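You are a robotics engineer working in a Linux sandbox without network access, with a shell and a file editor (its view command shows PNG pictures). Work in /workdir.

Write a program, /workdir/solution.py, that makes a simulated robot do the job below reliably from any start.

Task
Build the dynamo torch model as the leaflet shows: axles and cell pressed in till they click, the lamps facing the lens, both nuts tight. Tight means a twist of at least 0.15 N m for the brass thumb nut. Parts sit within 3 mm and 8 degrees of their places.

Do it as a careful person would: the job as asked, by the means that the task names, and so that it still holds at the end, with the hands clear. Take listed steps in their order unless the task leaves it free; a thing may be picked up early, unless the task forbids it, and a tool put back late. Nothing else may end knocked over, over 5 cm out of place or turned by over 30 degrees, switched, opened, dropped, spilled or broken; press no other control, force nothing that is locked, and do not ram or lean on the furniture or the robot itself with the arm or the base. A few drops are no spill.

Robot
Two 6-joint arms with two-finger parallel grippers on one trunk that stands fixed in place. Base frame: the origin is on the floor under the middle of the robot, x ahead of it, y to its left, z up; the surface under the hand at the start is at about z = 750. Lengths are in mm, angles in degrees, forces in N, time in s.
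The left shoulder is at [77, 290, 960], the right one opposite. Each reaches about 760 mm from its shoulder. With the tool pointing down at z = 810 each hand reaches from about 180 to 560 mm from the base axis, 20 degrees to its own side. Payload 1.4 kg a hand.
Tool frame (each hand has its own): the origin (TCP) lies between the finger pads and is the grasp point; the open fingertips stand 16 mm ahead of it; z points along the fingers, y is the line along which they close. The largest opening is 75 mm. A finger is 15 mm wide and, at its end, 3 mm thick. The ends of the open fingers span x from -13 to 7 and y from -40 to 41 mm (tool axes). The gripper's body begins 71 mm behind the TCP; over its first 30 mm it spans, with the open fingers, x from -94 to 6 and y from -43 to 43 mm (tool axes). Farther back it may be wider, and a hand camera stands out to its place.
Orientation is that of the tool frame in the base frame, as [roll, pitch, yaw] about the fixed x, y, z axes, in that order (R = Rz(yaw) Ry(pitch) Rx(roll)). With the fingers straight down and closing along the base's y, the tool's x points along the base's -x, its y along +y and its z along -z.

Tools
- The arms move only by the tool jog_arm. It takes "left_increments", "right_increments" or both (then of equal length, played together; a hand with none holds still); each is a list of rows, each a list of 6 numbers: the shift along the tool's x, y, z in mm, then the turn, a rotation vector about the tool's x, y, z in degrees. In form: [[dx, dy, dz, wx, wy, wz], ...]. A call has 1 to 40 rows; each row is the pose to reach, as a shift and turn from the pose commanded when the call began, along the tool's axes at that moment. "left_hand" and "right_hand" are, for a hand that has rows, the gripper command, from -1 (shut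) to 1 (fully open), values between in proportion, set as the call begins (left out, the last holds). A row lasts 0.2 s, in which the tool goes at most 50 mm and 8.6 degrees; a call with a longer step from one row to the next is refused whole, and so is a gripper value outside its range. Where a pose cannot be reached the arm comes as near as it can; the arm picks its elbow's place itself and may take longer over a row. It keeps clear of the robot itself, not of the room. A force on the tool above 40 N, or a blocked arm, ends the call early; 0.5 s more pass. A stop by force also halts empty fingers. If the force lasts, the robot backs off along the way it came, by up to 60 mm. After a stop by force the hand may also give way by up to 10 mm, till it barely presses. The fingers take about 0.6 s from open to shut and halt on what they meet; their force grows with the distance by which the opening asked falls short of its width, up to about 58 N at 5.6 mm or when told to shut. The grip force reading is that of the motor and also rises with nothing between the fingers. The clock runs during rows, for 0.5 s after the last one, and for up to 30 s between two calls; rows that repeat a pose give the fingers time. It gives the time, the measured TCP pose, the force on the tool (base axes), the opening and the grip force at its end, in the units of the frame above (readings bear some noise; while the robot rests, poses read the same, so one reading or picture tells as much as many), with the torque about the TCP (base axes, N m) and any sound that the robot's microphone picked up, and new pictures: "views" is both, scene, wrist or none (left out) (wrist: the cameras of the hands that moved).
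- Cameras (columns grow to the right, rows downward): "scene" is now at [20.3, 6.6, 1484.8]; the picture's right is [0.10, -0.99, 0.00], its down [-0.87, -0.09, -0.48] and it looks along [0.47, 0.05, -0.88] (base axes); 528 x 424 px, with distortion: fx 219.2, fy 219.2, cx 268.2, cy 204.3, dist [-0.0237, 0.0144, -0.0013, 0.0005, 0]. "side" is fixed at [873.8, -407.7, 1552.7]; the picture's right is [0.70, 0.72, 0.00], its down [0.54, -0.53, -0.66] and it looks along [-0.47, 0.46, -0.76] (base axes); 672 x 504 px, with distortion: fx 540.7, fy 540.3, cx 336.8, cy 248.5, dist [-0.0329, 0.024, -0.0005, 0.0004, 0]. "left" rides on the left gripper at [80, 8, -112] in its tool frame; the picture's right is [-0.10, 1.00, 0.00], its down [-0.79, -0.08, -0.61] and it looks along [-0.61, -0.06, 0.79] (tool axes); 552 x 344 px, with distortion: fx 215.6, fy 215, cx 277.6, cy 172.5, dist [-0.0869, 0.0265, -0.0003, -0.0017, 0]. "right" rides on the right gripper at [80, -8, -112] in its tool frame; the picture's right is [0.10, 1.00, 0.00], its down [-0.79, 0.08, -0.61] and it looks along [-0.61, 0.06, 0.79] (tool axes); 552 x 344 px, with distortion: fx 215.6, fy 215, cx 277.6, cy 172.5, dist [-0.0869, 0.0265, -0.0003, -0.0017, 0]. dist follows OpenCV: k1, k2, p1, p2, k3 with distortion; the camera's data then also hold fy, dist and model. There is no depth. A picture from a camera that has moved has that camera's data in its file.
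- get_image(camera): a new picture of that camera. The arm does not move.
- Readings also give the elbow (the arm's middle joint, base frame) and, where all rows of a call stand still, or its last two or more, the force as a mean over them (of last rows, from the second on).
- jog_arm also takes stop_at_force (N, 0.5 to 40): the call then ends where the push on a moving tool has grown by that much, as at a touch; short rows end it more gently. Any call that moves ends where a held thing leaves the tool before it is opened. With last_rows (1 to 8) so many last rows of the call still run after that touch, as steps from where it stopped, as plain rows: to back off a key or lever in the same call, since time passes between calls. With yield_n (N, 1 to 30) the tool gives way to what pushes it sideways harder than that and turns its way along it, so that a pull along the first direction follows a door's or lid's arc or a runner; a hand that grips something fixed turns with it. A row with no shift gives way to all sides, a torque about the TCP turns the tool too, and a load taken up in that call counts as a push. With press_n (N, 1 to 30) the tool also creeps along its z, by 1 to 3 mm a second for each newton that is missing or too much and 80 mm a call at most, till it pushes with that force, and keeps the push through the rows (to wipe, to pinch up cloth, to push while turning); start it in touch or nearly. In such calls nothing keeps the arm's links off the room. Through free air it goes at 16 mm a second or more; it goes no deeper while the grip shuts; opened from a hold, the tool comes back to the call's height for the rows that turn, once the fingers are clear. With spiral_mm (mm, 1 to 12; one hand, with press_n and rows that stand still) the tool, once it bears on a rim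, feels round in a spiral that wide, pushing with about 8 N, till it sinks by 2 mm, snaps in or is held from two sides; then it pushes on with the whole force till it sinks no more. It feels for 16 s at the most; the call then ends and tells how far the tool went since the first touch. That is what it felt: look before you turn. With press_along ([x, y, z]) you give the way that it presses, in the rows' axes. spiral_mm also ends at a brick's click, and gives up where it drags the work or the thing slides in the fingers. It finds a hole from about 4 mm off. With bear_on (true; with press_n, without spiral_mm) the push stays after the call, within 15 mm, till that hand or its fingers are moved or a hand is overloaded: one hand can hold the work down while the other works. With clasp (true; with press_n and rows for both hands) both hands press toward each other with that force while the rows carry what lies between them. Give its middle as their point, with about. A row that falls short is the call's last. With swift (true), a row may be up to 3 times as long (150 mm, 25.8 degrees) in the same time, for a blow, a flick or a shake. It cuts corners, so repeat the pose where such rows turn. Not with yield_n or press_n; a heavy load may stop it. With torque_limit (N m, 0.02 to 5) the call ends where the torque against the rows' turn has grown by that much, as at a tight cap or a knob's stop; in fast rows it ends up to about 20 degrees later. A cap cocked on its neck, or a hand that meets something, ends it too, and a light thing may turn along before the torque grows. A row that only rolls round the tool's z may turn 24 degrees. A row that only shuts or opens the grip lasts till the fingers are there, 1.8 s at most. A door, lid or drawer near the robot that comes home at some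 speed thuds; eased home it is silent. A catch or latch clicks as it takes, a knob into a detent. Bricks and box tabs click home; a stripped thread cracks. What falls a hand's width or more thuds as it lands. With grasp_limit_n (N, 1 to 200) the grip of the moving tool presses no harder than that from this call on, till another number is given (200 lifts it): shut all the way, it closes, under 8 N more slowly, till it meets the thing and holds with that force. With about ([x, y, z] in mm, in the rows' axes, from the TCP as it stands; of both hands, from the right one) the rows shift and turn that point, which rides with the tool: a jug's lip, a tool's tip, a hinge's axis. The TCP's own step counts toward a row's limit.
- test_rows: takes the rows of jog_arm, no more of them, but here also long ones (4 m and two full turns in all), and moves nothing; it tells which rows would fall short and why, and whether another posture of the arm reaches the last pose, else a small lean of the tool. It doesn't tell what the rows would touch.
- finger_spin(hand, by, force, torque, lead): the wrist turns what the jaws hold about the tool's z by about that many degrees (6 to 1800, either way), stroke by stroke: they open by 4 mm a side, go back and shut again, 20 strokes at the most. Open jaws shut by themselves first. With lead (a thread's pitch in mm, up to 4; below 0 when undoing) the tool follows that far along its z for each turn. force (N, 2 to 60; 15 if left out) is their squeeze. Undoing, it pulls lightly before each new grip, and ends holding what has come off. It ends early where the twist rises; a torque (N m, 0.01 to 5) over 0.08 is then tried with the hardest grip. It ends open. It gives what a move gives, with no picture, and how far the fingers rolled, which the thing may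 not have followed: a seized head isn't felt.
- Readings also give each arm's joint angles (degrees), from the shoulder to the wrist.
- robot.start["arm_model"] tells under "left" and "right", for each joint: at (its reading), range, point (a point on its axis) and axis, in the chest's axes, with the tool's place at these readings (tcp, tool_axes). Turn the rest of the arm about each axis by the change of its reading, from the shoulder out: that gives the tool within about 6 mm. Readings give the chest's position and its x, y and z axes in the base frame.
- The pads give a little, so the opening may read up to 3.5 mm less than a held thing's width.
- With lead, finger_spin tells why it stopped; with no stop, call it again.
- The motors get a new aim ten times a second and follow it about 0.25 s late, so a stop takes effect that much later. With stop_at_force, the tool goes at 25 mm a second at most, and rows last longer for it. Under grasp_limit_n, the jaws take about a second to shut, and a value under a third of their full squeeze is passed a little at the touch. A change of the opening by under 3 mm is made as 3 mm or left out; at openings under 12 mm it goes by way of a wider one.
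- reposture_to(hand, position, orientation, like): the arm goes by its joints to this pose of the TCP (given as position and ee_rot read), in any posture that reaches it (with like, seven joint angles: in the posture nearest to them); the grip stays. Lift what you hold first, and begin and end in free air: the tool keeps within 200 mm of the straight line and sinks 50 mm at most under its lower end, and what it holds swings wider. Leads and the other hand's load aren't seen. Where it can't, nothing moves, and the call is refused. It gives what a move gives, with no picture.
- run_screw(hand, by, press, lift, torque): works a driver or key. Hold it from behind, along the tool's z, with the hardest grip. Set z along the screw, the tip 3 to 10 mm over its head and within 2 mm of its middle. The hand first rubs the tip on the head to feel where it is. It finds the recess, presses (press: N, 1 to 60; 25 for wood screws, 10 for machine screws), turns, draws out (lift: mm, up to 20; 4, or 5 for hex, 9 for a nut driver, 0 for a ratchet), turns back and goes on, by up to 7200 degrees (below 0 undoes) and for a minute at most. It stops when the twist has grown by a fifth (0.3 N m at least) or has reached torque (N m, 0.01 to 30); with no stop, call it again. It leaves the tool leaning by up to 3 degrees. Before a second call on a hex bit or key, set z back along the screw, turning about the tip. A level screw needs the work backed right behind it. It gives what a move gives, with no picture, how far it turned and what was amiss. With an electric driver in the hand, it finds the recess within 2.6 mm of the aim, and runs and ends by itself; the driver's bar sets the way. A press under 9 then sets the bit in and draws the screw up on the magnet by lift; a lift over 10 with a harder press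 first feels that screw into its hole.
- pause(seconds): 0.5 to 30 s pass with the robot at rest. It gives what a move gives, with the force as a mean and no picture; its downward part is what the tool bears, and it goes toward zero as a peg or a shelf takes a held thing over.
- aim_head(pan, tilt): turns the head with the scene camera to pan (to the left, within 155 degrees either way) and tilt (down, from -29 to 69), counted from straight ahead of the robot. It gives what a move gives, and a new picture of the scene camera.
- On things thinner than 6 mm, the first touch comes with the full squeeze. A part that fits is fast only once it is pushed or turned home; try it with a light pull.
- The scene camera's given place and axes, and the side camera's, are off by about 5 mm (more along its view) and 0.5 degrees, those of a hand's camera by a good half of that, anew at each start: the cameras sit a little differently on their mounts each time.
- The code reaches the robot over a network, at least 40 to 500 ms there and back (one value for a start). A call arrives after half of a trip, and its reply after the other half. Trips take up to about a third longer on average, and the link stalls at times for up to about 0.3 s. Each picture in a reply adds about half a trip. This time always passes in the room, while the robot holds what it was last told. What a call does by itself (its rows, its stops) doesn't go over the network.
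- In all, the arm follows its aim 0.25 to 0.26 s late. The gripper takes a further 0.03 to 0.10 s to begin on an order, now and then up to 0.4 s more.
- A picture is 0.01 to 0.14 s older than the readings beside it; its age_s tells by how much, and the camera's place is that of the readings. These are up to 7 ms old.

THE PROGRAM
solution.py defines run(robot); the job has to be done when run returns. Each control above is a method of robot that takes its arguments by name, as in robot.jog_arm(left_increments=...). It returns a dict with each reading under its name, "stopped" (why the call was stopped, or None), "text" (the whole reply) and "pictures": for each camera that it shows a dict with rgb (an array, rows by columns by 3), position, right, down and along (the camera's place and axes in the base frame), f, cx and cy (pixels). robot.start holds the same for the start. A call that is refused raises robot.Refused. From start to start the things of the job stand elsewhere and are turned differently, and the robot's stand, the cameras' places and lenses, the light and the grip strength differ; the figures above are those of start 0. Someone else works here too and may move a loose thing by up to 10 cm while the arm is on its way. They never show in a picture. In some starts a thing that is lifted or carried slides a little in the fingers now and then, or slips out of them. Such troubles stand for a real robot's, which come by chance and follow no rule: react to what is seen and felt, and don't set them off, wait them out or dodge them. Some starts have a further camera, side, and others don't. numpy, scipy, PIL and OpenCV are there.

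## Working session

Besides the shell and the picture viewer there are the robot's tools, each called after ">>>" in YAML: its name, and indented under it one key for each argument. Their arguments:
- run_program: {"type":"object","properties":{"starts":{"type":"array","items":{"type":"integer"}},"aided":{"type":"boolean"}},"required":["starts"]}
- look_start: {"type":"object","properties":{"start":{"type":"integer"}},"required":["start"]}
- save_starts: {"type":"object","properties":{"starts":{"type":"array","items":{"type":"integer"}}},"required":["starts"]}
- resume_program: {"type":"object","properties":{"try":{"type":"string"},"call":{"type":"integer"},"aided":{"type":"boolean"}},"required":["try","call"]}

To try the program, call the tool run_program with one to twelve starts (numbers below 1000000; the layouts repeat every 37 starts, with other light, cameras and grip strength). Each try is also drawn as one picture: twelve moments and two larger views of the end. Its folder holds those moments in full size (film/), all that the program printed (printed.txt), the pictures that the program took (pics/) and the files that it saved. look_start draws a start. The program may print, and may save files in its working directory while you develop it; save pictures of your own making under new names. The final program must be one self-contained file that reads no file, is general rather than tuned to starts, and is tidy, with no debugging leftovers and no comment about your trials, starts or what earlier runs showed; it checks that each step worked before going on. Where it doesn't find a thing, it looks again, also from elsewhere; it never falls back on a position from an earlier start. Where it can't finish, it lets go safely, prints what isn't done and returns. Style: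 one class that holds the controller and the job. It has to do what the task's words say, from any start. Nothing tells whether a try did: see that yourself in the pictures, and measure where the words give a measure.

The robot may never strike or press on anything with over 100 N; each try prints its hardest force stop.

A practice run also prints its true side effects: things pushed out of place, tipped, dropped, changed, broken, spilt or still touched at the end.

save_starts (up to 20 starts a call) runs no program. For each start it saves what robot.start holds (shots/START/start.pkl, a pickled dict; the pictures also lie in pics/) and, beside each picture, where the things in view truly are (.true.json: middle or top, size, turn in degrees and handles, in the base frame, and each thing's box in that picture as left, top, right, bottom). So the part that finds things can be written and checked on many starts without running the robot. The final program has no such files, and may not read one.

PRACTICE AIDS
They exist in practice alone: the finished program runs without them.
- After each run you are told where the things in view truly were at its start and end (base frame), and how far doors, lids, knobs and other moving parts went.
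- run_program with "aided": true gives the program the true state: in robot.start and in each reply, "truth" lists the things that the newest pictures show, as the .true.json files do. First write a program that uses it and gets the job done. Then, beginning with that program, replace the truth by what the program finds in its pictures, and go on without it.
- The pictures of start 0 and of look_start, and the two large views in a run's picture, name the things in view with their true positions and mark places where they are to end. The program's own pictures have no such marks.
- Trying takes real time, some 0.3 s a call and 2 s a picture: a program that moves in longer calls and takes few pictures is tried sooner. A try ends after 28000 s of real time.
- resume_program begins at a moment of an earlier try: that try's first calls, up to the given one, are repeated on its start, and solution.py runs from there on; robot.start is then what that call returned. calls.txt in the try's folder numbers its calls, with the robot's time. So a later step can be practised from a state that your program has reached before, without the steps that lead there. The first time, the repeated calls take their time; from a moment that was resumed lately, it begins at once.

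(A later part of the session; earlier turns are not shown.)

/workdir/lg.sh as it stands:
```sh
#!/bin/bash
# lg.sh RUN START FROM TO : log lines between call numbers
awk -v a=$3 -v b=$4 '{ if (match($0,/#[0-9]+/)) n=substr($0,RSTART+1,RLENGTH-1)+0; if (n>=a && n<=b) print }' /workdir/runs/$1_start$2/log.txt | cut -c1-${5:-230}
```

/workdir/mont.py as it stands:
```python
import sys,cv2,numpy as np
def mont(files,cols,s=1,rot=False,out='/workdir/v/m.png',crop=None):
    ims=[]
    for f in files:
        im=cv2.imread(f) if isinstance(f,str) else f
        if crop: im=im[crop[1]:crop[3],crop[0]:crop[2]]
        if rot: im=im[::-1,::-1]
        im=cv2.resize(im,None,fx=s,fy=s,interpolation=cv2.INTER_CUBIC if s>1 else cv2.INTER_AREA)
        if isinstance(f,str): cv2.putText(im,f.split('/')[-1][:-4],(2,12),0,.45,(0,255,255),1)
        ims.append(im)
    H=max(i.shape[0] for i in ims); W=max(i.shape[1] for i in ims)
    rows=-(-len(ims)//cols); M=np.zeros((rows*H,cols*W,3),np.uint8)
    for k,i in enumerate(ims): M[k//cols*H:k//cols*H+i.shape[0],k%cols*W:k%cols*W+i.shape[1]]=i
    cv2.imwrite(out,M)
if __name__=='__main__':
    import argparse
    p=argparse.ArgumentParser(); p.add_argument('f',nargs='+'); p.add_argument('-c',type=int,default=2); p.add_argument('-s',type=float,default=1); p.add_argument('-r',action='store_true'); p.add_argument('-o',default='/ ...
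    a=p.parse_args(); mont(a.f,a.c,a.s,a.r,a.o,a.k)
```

```bash
cd /workdir && ./lg.sh 044 0 1100 1114 150 | tail -6; ./lg.sh 044 17 935 948 150| tail -4; ./lg.sh 044 22 535 665 150 | grep -vE "peck|holder"; ./lg.sh 044 36 1440 1760 130 | grep -vE "peck|jog_arm|twists|holder"; python mont.py runs/044_start22/dbg/1{45,46,55,64}*.jpg runs/044_start36/dbg/1{47,70,71}*.jpg runs/044_start10/dbg/15{4,5}*sight*.jpg runs/044_start29/dbg/03{5,6}*sight*.jpg runs/044_start29/dbg/0460*sight*.jpg runs/044_start23/dbg/0522*sight*.jpg runs/044_start13/dbg/0641*sight*.jpg runs/044_start10/dbg/0618*sight*.jpg -c 6 -s 0.85
```

```text
   #1110 inspected reflector m1.04 [320.  24. 771.] t90 flat lead 12.4
#1110 PLAN reflector left RELAY1 (direct 0.4) merit 2.5 w50 pitch 52 -> 38 tcp [15.  0. 18.] from [338.  22. 771.] to [470. 385. 760.] cpu 2.4
   #1112 jog_arm t1825 {} | left hand out of reach, approached as far as the arm can: row 16 (row 16: the arm would meet the robot's body; short by 17
#1112 SETBACK the left arm fell short
   #945 closed 0.0 39.0
#947 SETBACK the right arm fell short
   #552 jog_arm t862 {} | stopped in row 1 (right hand): the held thing left the tool; the commanded pose is now the measured one
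#552 SETBACK the switch slipped out of the fingers
00:02 #555 t865 cpu84 STEP 9 switch try 1
#568 STOCK missing []
   #574 inspected switch m0.94 [435.  -8. 798.] t60  lead 1.4
#574 PLAN switch right RELAY2 (direct -inf) merit 5.9 w24 pitch 8 -> 23 tcp [ -0. -17.  16.] from [427.  -8. 793.] to [ 344. -137.  767.] cpu 1.9
   #577 sight m0.82 [-1.7 -0.1  0.  -0.   0.   0. ] [([433.0, -13.0, 798.0], 57)]
   #582 closed 22.9 55.7
   #585 grip 0.91 n44 [-1.8 -0.  -0.  -0.   0.1  0.1] slid 0.91 
   #603 inspected switch m0.87 [ 335. -135.  767.] t90 flat lead 1.5
#603 PLAN switch right RELAY1 (direct 0.8) merit 3.6 w24 pitch 37 -> 52 tcp [ -0. -13.  18.] from [ 343. -141.  767.] to [323. 218. 760.] cpu 0.9
   #606 sight m0.34 [ 0.8  4.7  0.  -0.  -0.   0. ] [([334.0, -138.0, 767.0], 90)]
#606 SETBACK the switch is no longer where it was
00:03 #609 t950 cpu91 STEP 9 switch try 2
   #621 inspected switch m1.02 [ 335. -134.  767.] t90 flat lead 2.8
#621 PLAN switch right RELAY1 (direct 0.9) merit 3.6 w24 pitch 37 -> 52 tcp [ -0. -11.  21.] from [ 344. -139.  767.] to [ 346. -122.  760.] cpu 0.8
   #624 sight m0.67 [-0.6  1.2  0.  -0.  -0.   0. ] [([334.0, -138.0, 767.0], 90)]
   #627 closed 22.9 55.9
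   #629 jog_arm t993 {} | stopped in row 27 (right hand): the held thing left the tool; the commanded pose is now the measured one
#629 SETBACK the switch slipped out of the fingers
00:03 #632 t997 cpu93 STEP 9 switch try 3
#645 STOCK missing []
#645 PLAN switch left RELAY1 (direct -0.7) merit 3.5 w24 pitch 53 -> 38 tcp [ -0. -11.  20.] from [ 341. -112.  767.] to [363. 348. 760.] cpu 0.9
   #648 jog_arm t1031 {} | left hand out of reach, approached as far as the arm can: row 27 (row 27: the arm would meet the robot's body; short by 26.
#648 SETBACK the left arm fell short
00:04 #651 t1036 cpu98 STEP 9 switch try 4
   #658 inspected switch m1.00 [ 330. -113.  768.] t90 flat lead 1.2
#658 PLAN switch left RELAY1 (direct -0.3) merit 4.9 w24 pitch 52 -> 38 tcp [-0. -9. 18.] from [ 340. -113.  768.] to [372. 399. 760.] cpu 0.8
   #661 jog_arm t1068 {} | left hand out of reach, approached as far as the arm can: row 26 (row 26: the arm would meet the robot's body; short by 24.
#661 SETBACK the left arm fell short
00:04 #664 t1072 cpu99 STEP 9 switch try 5
   #1440 inspected nut m0.98 [ 216. -143.  759.] t180 flat
#1440 PLAN nut left SEAT merit 3.7 w24 pitch 22 -> 22 tcp [-4.  0. 22.] from [ 386. -173.  760.] to [405. 249. 845.] cpu 0.2
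   #1444 sight m0.70 [ 0.5  0.7 -0.   0.   0.  -0. ] []
   #1449 closed 23.8 52.2
#1451 SETBACK the nut slipped out of the fingers
00:44 #1454 t2298 cpu152 STEP 17 nut try 1
#1466 STOCK missing []
   #1472 inspected nut m0.73 [ 391. -159.  768.] t20 
#1472 PLAN nut right RELAY1 (direct -2.2) merit 5.3 w24 pitch 6 -> 15 tcp [ 3.  0. 25.] from [ 390. -157.  761.] to [299. -93. 760
   #1475 sight m0.30 [-2.  2.  0. -0.  0.  0.] []
#1475 SETBACK the nut is no longer where it was
00:45 #1478 t2345 cpu159 STEP 17 nut try 2
   #1484 inspected nut m0.62 [ 391. -160.  768.] t17 
#1484 PLAN nut right RELAY1 (direct -0.1) merit 5.9 w24 pitch 17 -> 0 tcp [ 0.  0. 25.] from [ 390. -158.  760.] to [ 339. -103.  
   #1487 sight m0.71 [-1.3  0.7 -0.   0.  -0.  -0. ] []
   #1493 closed 23.5 52.3
   #1496 grip 0.32 n28 [-0.6  0.1  0.  -0.   0.9  0. ] slid 0.34 
   #1514 inspected nut m0.75 [ 338. -103.  768.] t0 flat
#1514 PLAN nut left SEAT merit 7.1 w24 pitch 8 -> 8 tcp [-1.  0. 23.] from [ 338. -103.  761.] to [405. 249. 845.] cpu 0.2
   #1518 sight m0.78 [ 1.5  0.1 -0.   0.   0.  -0. ] []
   #1523 closed 23.5 52.1
   #1526 grip 0.73 n59 [-0.2  0.1  0.  -0.   0.1 -0. ] slid 0.74 
    ENGAGED 0 [ 0.4 -0.8 -3.7 -0.3 -0.2 -0. ]
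    slid [ 0.2 -1.3  1.2 -0.   0.1 -0. ] [1.1, 0.0, 3.0] [-0.4  1.4 -6.6  0.4  0.4  0.1]
   #1536 pressed [ 0.2 -1.3  1.2 -0.   0.1 -0. ] (2.4, -5)
   #1540 verify m1.24 [ 0.  -0.2  1.1  0.1  0.3  0. ] []
   #1605 verify m1.33 [ 0.2 -0.  -0.2 -0.   0.   0. ] []
00:59 #1605 t2636 cpu166 STEP 18 nut try 0
#1605 PLAN nut left SEAT merit -inf w24 pitch 0 -> 180 tcp [-0.  0. -4.] from [ 216. -143.  766.] to [386.  59. 844.] cpu 8.7
#1605 SETBACK no way to move the nut
00:59 #1605 t2636 cpu174 STEP 18 nut try 1
   #1612 inspected nut m0.80 [ 215. -141.  754.] t5 
#1612 PLAN nut right RELAY1 (direct 2.9) merit 5.7 w24 pitch 4 -> 8 tcp [ 2.  0. 24.] from [ 216. -142.  747.] to [329. -93. 760.]
   #1615 sight m0.64 [ 1.2 -0.3  0.  -0.   0.  -0. ] []
   #1620 closed 23.8 52.2
   #1623 grip 0.27 n22 [1.1 0.2 0.1 0.  7.7 0. ] slid 0.35 
   #1642 inspected nut m0.83 [327. -92. 763.] t7 
#1642 PLAN nut right RELAY1 (direct 2.4) merit 5.5 w24 pitch 1 -> 8 tcp [ 1.  0. 23.] from [327. -91. 756.] to [339. -93. 760.] cp
   #1645 sight m0.67 [ 2.   0.2 -0.  -0.  -0.  -0. ] []
   #1653 closed 23.8 51.7
   #1656 grip 0.28 n25 [ 1.3  0.1  0.1 -0.  -0.   0. ] slid 0.35 
   #1674 inspected nut m0.85 [338. -93. 763.] t6 
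#1674 PLAN nut left RELAY1 (direct 2.1) merit 5.3 w24 pitch 3 -> 8 tcp [-2.  0. 25.] from [337. -93. 755.] to [397. 447. 760.] cpu
   #1678 sight m0.67 [ 1.6  0.6  0.  -0.  -0.   0. ] []
   #1683 closed 23.8 51.8
   #1686 grip 0.57 n50 [ 0.3  0.1 -0.  -0.   0.1  0. ] slid 0.56 
   #1707 inspected nut m0.78 [397. 446. 768.] t180 flat
#1707 PLAN nut left RELAY2 (direct -inf) merit 2.2 w24 pitch 37 -> 52 tcp [-8.  0. -2.] from [397. 446. 776.] to [431. 482. 772.] 
   #1710 sight m0.22 [ 1.5  3.1  0.  -0.   0.   0. ] []
#1710 SETBACK the nut is no longer where it was
01:02 #1713 t2816 cpu185 STEP 18 nut try 2
   #1719 inspected nut m0.93 [397. 446. 768.] t180 flat
#1719 PLAN nut left RELAY2 (direct -inf) merit 1.4 w24 pitch 38 -> 52 tcp [-8.  0. -2.] from [397. 446. 775.] to [499. 175. 772.] 
   #1722 sight m0.32 [ 0.8  4.4  0.   0.  -0.   0. ] []
#1722 SETBACK the nut is no longer where it was
01:03 #1725 t2840 cpu189 STEP 18 nut try 3
   #1731 inspected nut m0.95 [397. 446. 767.] t180 flat
#1731 PLAN nut left RELAY1 (direct -inf) merit 3.1 w24 pitch 37 -> 52 tcp [-8.  0. -2.] from [397. 446. 775.] to [330. 490. 772.] 
   #1734 sight m0.13 [ 9.3 -3.3  0.   0.   0.   0. ] []
#1734 SETBACK the nut is no longer where it was
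01:03 #1737 t2863 cpu192 STEP 18 nut try 4
   #1743 inspected nut m0.79 [397. 446. 767.] t180 flat
#1743 PLAN nut left RELAY2 (direct -inf) merit 3.4 w24 pitch 38 -> 52 tcp [-8.  0. -2.] from [397. 446. 774.] to [466. 460. 772.] 
   #1746 sight m0.27 [ 0.8  4.9 -0.  -0.  -0.  -0. ] []
#1746 SETBACK the nut is no longer where it was
01:04 #1749 t2889 cpu195 STEP 18 nut try 5
   #1755 inspected nut m0.94 [397. 445. 768.] t180 flat
#1755 PLAN nut left RELAY1 (direct -inf) merit 3.0 w24 pitch 38 -> 52 tcp [-10.   0.  -1.] from [397. 445. 776.] to [ 266. -117.  
   #1758 sight m0.16 [-0.5  4.   0.   0.   0.  -0. ] []
#1758 SETBACK the nut is no longer where it was
#1758 GAVE UP 18 nut
```

View /workdir/v/m.png

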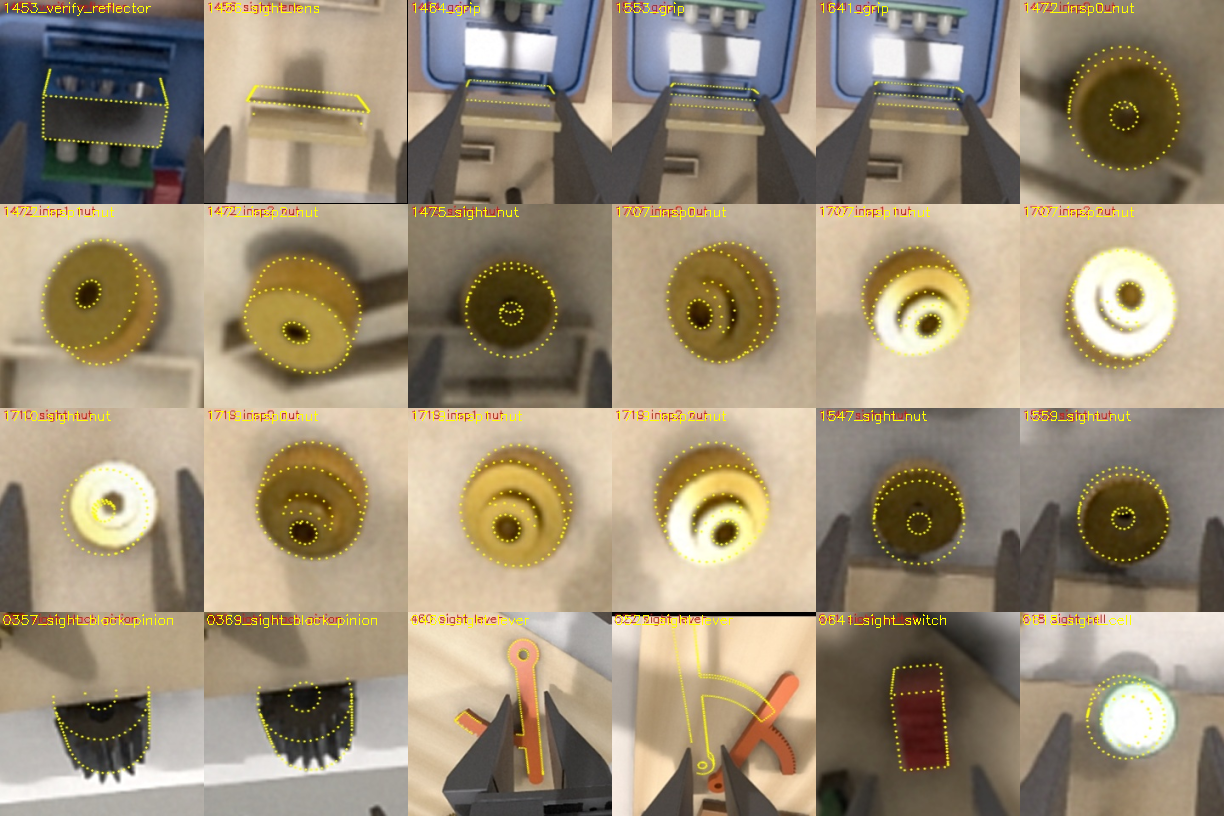

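```bash
cd /workdir; wc -l src/*.py; cat src/h_robot.py
```

```text
   251 src/a_geometry.py
   151 src/b_arm.py
   115 src/c_fit.py
   205 src/d_models.py
    64 src/e_find.py
   101 src/f_space.py
   236 src/g_parts.py
   119 src/g_plan.py
   345 src/h_robot.py
   154 src/i_stock.py
   400 src/j_job.py
    77 src/k_main.py
     3 src/z_note.py
  2221 total


# ---------------------------------------------------------------- the controller and the job

ON_LEVEL = (10, 10, 0.01, 0.01, 0.01, 3)
SURE, DOUBTFUL = 0.8, 0.45
UP_WAY, SIDE_WAYS, ROUND_WAY = np.array([(0, 0, 1, 0, 0, 0), (1, 1, 0, 1, 1, 1), (0, 0, 0, 0, 0, 1)], float)
GUESSES = np.random.default_rng(1).normal(size=(900, 6)) * np.linspace(0.5, 1.8, 900)[:, None] * (1, 1, 1, 1, 1, 0.6)
HUB_POSTURE = np.array([0.0, 5.0, 100.0, 60.0, 90.0, 0.0])
TIGHT_TWIST, AIMED_TWIST = 0.22, 0.33


class Setback(Exception):
    """A step did not work out; it may be tried again."""


class TorchBuilder:
    """Calibrates both arms on the case, finds the parts and fits them in the leaflet's order."""

    def __init__(self, robot):
        self.robot, self.reply = robot, robot.start
        self.arms = {hand: self.make_arm(hand) for hand in HANDS}
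        self.case = self.board = self.maps = self.sky = None
        self.clicked, self.case_lost, self.setbacks, self.dice = False, False, 0, np.random.default_rng(0)
        self.steps, self.parts = [make_step(*entry) for entry in LEAFLET], []

    def make_arm(self, hand):
        read = self.read(hand)
        return Record(chain=make_chain(self.robot.start, hand), errors=USUAL_ERRORS, slack=0.0, part=None,
                      strain=np.zeros(6),
                      mount=inverse(read) @ make_view(self.robot.start["pictures"][hand]).pose,
                      side=1 if hand == "left" else -1, doubt=45.0, gain=np.ones(3, np.float32))

    # ------------------------------------------------------------ readings

    def read(self, hand):
        axes = Rotation.from_euler("xyz", self.reply[hand + "_ee_rot"], degrees=True).as_matrix()
        return frame(self.reply[hand + "_position"], axes)

    def angles(self, hand):
        return backward(self.arms[hand].chain, self.read(hand))

    def tool(self, hand):
        """The tool's true pose."""
        arm = self.arms[hand]
        return true_tool(arm.chain, arm.errors, self.angles(hand), arm.slack)

    def opening(self, hand):
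        return self.reply[hand + "_gripper_width"]

    def look(self, hand):
        """A new picture of a wrist camera, with its true pose."""
        arm = self.arms[hand]
        self.reply = {**self.reply, **self.robot.get_image(camera=hand)}
        view, tool = make_view(self.reply["pictures"][hand]), self.tool(hand)
        view.pose, view.gain = tool @ nudge(arm.mount, arm.errors[MOUNT]), arm.gain
        view.hidden = hand_mask(view, tool, self.opening(hand) + 3 * (arm.part is not None))
        view.solids = [] if arm.part is None else placed(arm.part.kind.shape, tool @ arm.part.grip)
        return view

    # ------------------------------------------------------------ the room

    def solids(self, without=None):
        """All that is known to be on the table."""
        found = placed(BOARD, self.board) + placed(CASE, self.case)
        for part in self.parts:
            if part is not without and part.pose is not None and part.hand is None:
                found += placed(part.kind.shape, part.pose)
        return found

    def furniture(self):
        foot = foot_of(np.mean([arm.errors for arm in self.arms.values()], 0))
        return placed(CLUTTER, self.board) + placed([STAND], foot)

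    def map_room(self, without=None):
        """Maps the height of things, and how high the hands must travel: what is missing could stand anywhere."""
        solids = self.solids(without) + self.furniture() + placed(COLUMNS, np.eye(4))
        self.maps = self.sky = height_map(solids)
        if self.missing() or self.case_lost:
            self.sky = height_map(solids + placed([BLANKET], shifted(self.board, 40 * self.case_lost * Z)))

    # ------------------------------------------------------------ moving

    def send(self, hand, aims, **options):
        """One call that leads the tool through read poses, counted from where it stands."""
        arm, before = self.arms[hand], self.angles(hand)[0]
        steps = inverse(self.read(hand)) @ np.array(aims)
        rows = np.c_[steps[:, :3, 3], turn_of(steps)]
        self.reply = self.robot.jog_arm(**{hand + "_increments": rows.round(3).tolist()}, **options)
        self.clicked |= any(sound in self.reply["text"] for sound in ("snap", "click"))
        arm.strain = (arm.strain + gap(aims[-1], self.read(hand))) * (not self.reply["stopped"])
        swings, after = backward(arm.chain, np.array(aims))[:, 0], self.angles(hand)[0]
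        for swing in np.diff(np.r_[before, swings[np.abs(swings - swings[-1]) > 0.5], after]):
            arm.slack = np.clip(arm.slack + swing / USUAL_ERRORS[PLAY], -1, 1)
        part = arm.part
        if part is not None and self.opening(hand) < part.width - 4:
            part.pose, part.hand, part.last, arm.part = None, None, self.tool(hand)[:3, 3], None
            raise Setback(f"the {part.kind.name} slipped out of the fingers")
        if self.reply["stopped"] and not options.keys() & {"torque_limit", "spiral_mm"}:
            raise Setback(f"the {hand} arm was stopped: {self.reply['stopped']}")

    def follow(self, hand, path, stride=30.0, **options):
        """Moves through a dense path of motor angles, in rows of even length."""
        chain, path = self.arms[hand].chain, np.vstack([self.angles(hand), path])
        poses = forward(chain, path)[0]
        turns = length(turn_of(poses[1:, :3, :3] @ poses[:-1, :3, :3].transpose(0, 2, 1)))
        far = np.cumsum(np.maximum(length(np.diff(poses[:, :3, 3], axis=0)) / stride, turns / 7.5))
        marks = np.linspace(0, far[-1], int(far[-1]) + 2)[1:]
        aims = forward(chain, np.stack([np.interp(marks, np.r_[0, far], column) for column in path.T], 1))[0]
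        for rows in np.array_split(aims, 1 + len(aims) // 39):
            self.send(hand, [*rows, rows[-1]], **options)
            if self.reply["stopped"]:
                break
            if length(gap(rows[-1], self.read(hand))[:3]) > 18:
                raise Setback(f"the {hand} arm fell short")

    def set_jaws(self, hand, opening):
        self.send(hand, [self.read(hand)], **{hand + "_hand": float(np.clip(opening / 37.5 - 1, -1, 1))})

    def motors_for(self, hand, poses):
        """The motor angles for true poses close by."""
        arm = self.arms[hand]
        here = motor_angles(arm.chain, arm.errors, self.tool(hand))
        return self.angles(hand) + motor_angles(arm.chain, arm.errors, np.array(poses)) - here

    def glide(self, hand, goal, stride=10.0, **options):
        """Goes straight to a true pose close by."""
        start = self.tool(hand)
        path = [nudge(start, share * gap(goal, start)) for share in np.linspace(0, 1, 7)[1:]]
        self.follow(hand, self.motors_for(hand, path), stride, **options)

    def load_points(self, hand):
        part = self.arms[hand].part
        return () if part is None else carry(part.grip, part.kind.points)

    def route(self, hand, goal):
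        """A path of motor angles to a true pose that rises just enough to clear everything, if there is one."""
        arm, start, groups = self.arms[hand], self.tool(hand), hand_points(self.opening(hand), self.load_points(hand))

        def headroom(angles):
            return clearance(self.sky, arm.chain, true_tool(arm.chain, arm.errors, angles), groups, ROOMY) - arm.doubt

        def exits(pose):
            """The ways straight up from a pose that end in free room, or else the highest one."""
            poses = shifted(pose, np.arange(0, 200, 5.0)[:, None] * Z)
            reachable = np.cumprod(np.r_[True, joint_room(arm.chain, arm.errors, poses[1:]) > 0.5]).sum()
            angles = motor_angles(arm.chain, arm.errors, poses[:reachable])
            room = headroom(angles)
            free = np.flatnonzero(room > 7)[::4]
            return [(angles[:k + 1], room[k]) for k in (free if len(free) else [room.argmax()])]

        def line(*corners):
            return np.vstack([np.linspace(a, b, 2 + int(np.abs(b - a).max() / 1.5)) for a, b in zip(corners, corners[1:])])

        pairs = sorted(((up, down) for up in exits(start) for down in exits(goal)), key=lambda p: len(p[0][0]) + len(p[1][0]))
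        for detour in (False, True):
            for (up, first), (down, last) in pairs:
                hubs = [np.r_[end[-1][0], HUB_POSTURE[1:]] for end in (up, down)]
                for between in ([(hubs[0] + hubs[1]) / 2], hubs) if detour else ([],):
                    across = line(up[-1], *between, down[-1])
                    if headroom(across).min() > max(min(7, first, last) - 1, -6 - arm.doubt):
                        return np.vstack([up, across, down[::-1]])

    def travel(self, hand, goal):
        """Goes to a true pose, over everything on the table."""
        path = self.route(hand, goal)
        if path is None:
            raise Setback(f"no free way for the {hand} arm")
        self.follow(hand, path)
        self.arms[hand].strain = np.zeros(6)

    def visit(self, hand, poses):
        """Goes to the first of some poses that has a free way to it; returns its index."""
        for index, pose in enumerate(poses[:12]):
            path = self.route(hand, pose)
            if path is not None:
                self.follow(hand, path)
                return index

    def rise(self, hand, height, up=Z):
        """Goes straight up, as far as the joints allow."""
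        arm = self.arms[hand]
        poses = shifted(self.tool(hand), np.linspace(0, height, 9)[1:, None] * up)
        reachable = np.cumprod(joint_room(arm.chain, arm.errors, poses) > 0.5).sum()
        self.glide(hand, poses[max(reachable - 1, 0)])

    def ease(self, hand, lift=0.0):
        """Takes back the commands that the tool could not follow, so that it bears on nothing."""
        step = lift * np.r_[Z, 0, 0, 0] - self.arms[hand].strain
        count = 1 + int(length(step / (10, 10, 10, 4, 4, 4)))
        self.send(hand, [nudge(self.read(hand), step * (k + 1) / count) for k in range(count)])

    def move_by(self, hand, step, rows=1):
        """Nudges the tool in one call; what it bears on keeps it from getting there."""
        step = np.r_[step, 0, 0, 0][:6]
        rows = max(rows, 1 + int(length(step / (25, 25, 25, 5, 5, 5))))
        poses = [nudge(self.tool(hand), share * step) for share in np.arange(1, rows + 1) / rows]
        self.send(hand, forward(self.arms[hand].chain, self.motors_for(hand, poses))[0])

    def settle(self, hand, goal, aside=0.8, upward=1.0, tries=9):
        """Corrects the soft arm's aim till the fingertips, and what they hold, rest where they should."""
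        points = np.vstack([hand_points(30)[0], np.reshape(self.load_points(hand), (-1, 3))])
        for count in range(tries):
            miss = carry(goal, points) - carry(self.tool(hand), points)
            if length(miss / (aside, aside, upward)).max() < 1.2 + count / 8:
                break
            self.move_by(hand, gap(goal, self.tool(hand)))
        self.note("settle", miss=gap(goal, self.tool(hand)), count=count)

    def park_pose(self, hand):
        side = self.arms[hand].side
        return frame((290, 500 * side, 1000), turn(Z * 40 * side) @ DOWN)

    def viewpoints(self, hand, target, distance):
        """Free and reachable tool poses from which the wrist camera sees a point ahead of the fingers."""
        arm = self.arms[hand]
        slants = (11, 21) if arm.part is None else (2, 10)
        yaw, pitch, roll, slant = (values.ravel() for values in np.meshgrid(
            np.arange(-120, 121, 15), np.arange(-25, 51, 12.5), (-30, -15, 0, 15, 30), slants))
        axes = spin(Z, yaw + heading(target - arm.chain.points[0])) @ spin(Y, -pitch) @ spin(X, roll) @ DOWN
        poses = frames(target - (axes @ (arm.mount[:3, 3] + distance * spin(Y, -slant) @ Z)[..., None])[..., 0], axes)
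        poses = poses[joint_room(arm.chain, arm.errors, poses) > 5]
        groups = hand_points(self.opening(hand), self.load_points(hand))
        return poses[clearance(self.sky, arm.chain, poses, groups, ROOMY) > 8 + arm.doubt]

    # ------------------------------------------------------------ getting to know the scene

    def overview(self):
        """Finds the case and the board with the head camera."""
        for pan, tilt in ((10, 62), (25, 55), (-10, 55)):
            view = make_view(self.robot.aim_head(pan=pan, tilt=tilt)["pictures"]["scene"])
            case = find_case([view], (), ON_LEVEL)
            board = find_board(view, placed(CASE, case.pose) + placed([STAND], np.eye(4)))
            self.note("overview", view=view, case=case, board=board)
            if min(case.share, board.share) > 0.25:
                return case.pose, board.pose
        raise Setback("the case was not found")

    def calibrate(self, hand):
        """Learns an arm's errors from pictures of the case, taken in postures that differ as much as they can."""
        arm, sightings, visited = self.arms[hand], [], []
        for number in range(14):
            target = carry(self.case, ((0, -70, 70)[number % 3], 10, FLOOR))
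            poses = self.viewpoints(hand, target, (310, 270, 230)[min(number // 3, 2)])
            eyes = unit(poses[:, :3] @ arm.mount[:, 3] - target)
            poses = poses[eyes[:, 2] > (0.85 if number < 2 else 0.65)]
            angles = motor_angles(arm.chain, arm.errors, poses)
            if visited:
                novelty = length((angles[:, None] - visited) * (1.5, 1.5, 1.5, 1, 1.3, 0.5)).min(1)
                merit = np.minimum(novelty, 25 + 10 * number) - 0.05 * length(angles - visited[-1])
            else:
                merit = -poses[:, 2, 2]
            self.visit(hand, poses[np.argsort(-merit)])
            visited.append(self.angles(hand))
            view, around, spread = self.look(hand), placed(BOARD[:1], self.board), (15, 15, 15, 4, 4, 4)
            fit = fit_shape([view], CASE, self.case, spread, around, (10, 8, 6, 4, 3, 2, 2))
            if fit.share < 0.6:
                fit = max(fit, find_case([view], around, spread), key=lambda f: f.share)
            self.note("calibrate", view=view, fit=fit)
            if fit.share > 0.5:
                sightings.append(Record(angles=visited[-1], slack=arm.slack, seen=inverse(view.pose) @ fit.pose,
                                        place=self.case, view=view))
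                arm.errors = fit_errors(arm.chain, arm.errors, arm.mount, sightings)
                arm.doubt = max(0, 40 - 8 * len(sightings))
        self.note("calibrated", hand=hand, sightings=sightings)
        if len(sightings) < 9 or np.median(length(sighting_misses(arm.chain, arm.errors, arm.mount, sightings))) > 1.5:
            raise Setback(f"the {hand} arm could not be calibrated")
        views = [sighting.view for sighting in sightings]
        for view, sighting in zip(views, sightings):
            tool = true_tool(arm.chain, arm.errors, sighting.angles, sighting.slack)
            view.pose = tool @ nudge(arm.mount, arm.errors[MOUNT])
        arm.gain = board_gain(views, self.board, self.case)
        for view in views:
            view.gain = arm.gain
        return views

    def look_at(self, hand, target, distance, earlier=(), faces=None, around=()):
        """A picture of a point, from a direction that adds to the earlier pictures and shows one of the faces."""
        arm = self.arms[hand]
        poses = self.viewpoints(hand, target, distance)
        eyes = poses[:, :3] @ arm.mount[:, 3]
        free = ~blocked(*self.furniture()[-1], eyes, target[None], 12)[:, 0]
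        if not free.any():
            return None
        poses, sights = poses[free], unit(eyes[free] - target)
        moves = np.abs(motor_angles(arm.chain, arm.errors, poses) - self.angles(hand)).max(1)
        merit = -0.5 * np.abs(np.degrees(np.arccos(sights[:, 2])) - 35) - 0.1 * moves
        merit -= 40 * np.isfinite(cast(around, target, sights)[0])
        if earlier:
            known = unit(np.array([view.pose[:3, 3] for view in earlier]) - target)
            merit += np.minimum(np.degrees(np.arccos(np.clip(sights @ known.T, -1, 1))).min(1), 50)
        if faces is not None:
            merit += 60 * np.minimum(np.abs(sights @ faces), 0.7)
        merit += self.dice.normal(size=len(merit)) * min(self.setbacks, 3) * 3
        return None if self.visit(hand, poses[np.argsort(-merit)]) is None else self.look(hand)

    def survey(self, hand, spots):
        """Pictures that show each of the spots from several directions, as far as the arm can."""
        arm, views, targets = self.arms[hand], [self.look(hand)], []
        for spot in spots:
            if not targets or length(np.array(targets) - spot).min() > 100:
                targets.append(spot)
        poses = np.vstack([self.viewpoints(hand, target, 250)[::2] for target in targets])
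        angles, cameras = motor_angles(arm.chain, arm.errors, poses), poses @ arm.mount
        sights = spots - cameras[:, None, :3, 3]
        local, lens = sights @ cameras[:, :3, :3], Record(**{**vars(views[0]), "pose": np.eye(4)})
        worth = (in_sight(lens, project(lens, local), 25) & (unit(local)[..., 2] > 0.72) & (unit(sights)[..., 2] < -0.65)
                 & ~blocked(*self.furniture()[-1], cameras[:, :3, 3], spots, 8)) * np.minimum(270 / length(sights), 1) ** 3
        need, sights = np.where(worth.sum(0) > 0, 3.0, 0), unit(sights)
        while len(poses) and len(views) < 20:
            gain = np.minimum(worth, need) @ need
            effort = 1 + np.abs(angles - self.angles(hand)).max(1) / 200 + self.dice.random(len(gain)) * self.setbacks / 4
            order = np.argsort(-gain / effort)
            reached = self.visit(hand, poses[order]) if gain[order[0]] > 2 + len(spots) / 30 else None
            if reached is None:
                break
            best = order[reached]
            views.append(self.look(hand))
            need = np.maximum(need - worth[best], 0)
            worth = worth * np.where(worth[best] > 0.3, np.minimum(length(sights - sights[best]) / 0.5, 1), 1)
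        return views

    def spots(self, hand):
        """Places where a part could lie, on a hand's side of the table."""
        grid = carry(self.board, make_grid((15, 8), (210, 437), 35).reshape(-1, 3))
        grid = grid[(carry(inverse(self.board), grid)[:, 1] * self.arms[hand].side > -20)]
        return np.c_[grid[:, :2], height_at(self.ground(), grid) + 8]

    def get_bearings(self):
        """Calibrates both arms while the case stands still, and returns pictures of the whole board."""
        for hand, arm in self.arms.items():
            self.follow(hand, np.linspace(self.angles(hand), backward(arm.chain, self.park_pose(hand)), 40))
        self.case, self.board = self.overview()
        self.parts = [Record(kind=step.kind, pose=None, last=None, step=None, hand=None, grip=None, way=None,
                             width=0.0, checked=True, level=True, certain=True, failures=0, stations=[]) for step in self.steps]
        self.map_room()
        views = []
        for hand in HANDS:
            views += self.calibrate(hand) + self.survey(hand, self.spots(hand))
            self.travel(hand, self.park_pose(hand))
        if length(gap(self.overview()[0], self.case)) > 2:
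            raise Setback("the case was moved")
        self.board = fit_shape(views[::2], BOARD, self.board, ON_LEVEL, placed(CASE, self.case)).pose
        return views
```

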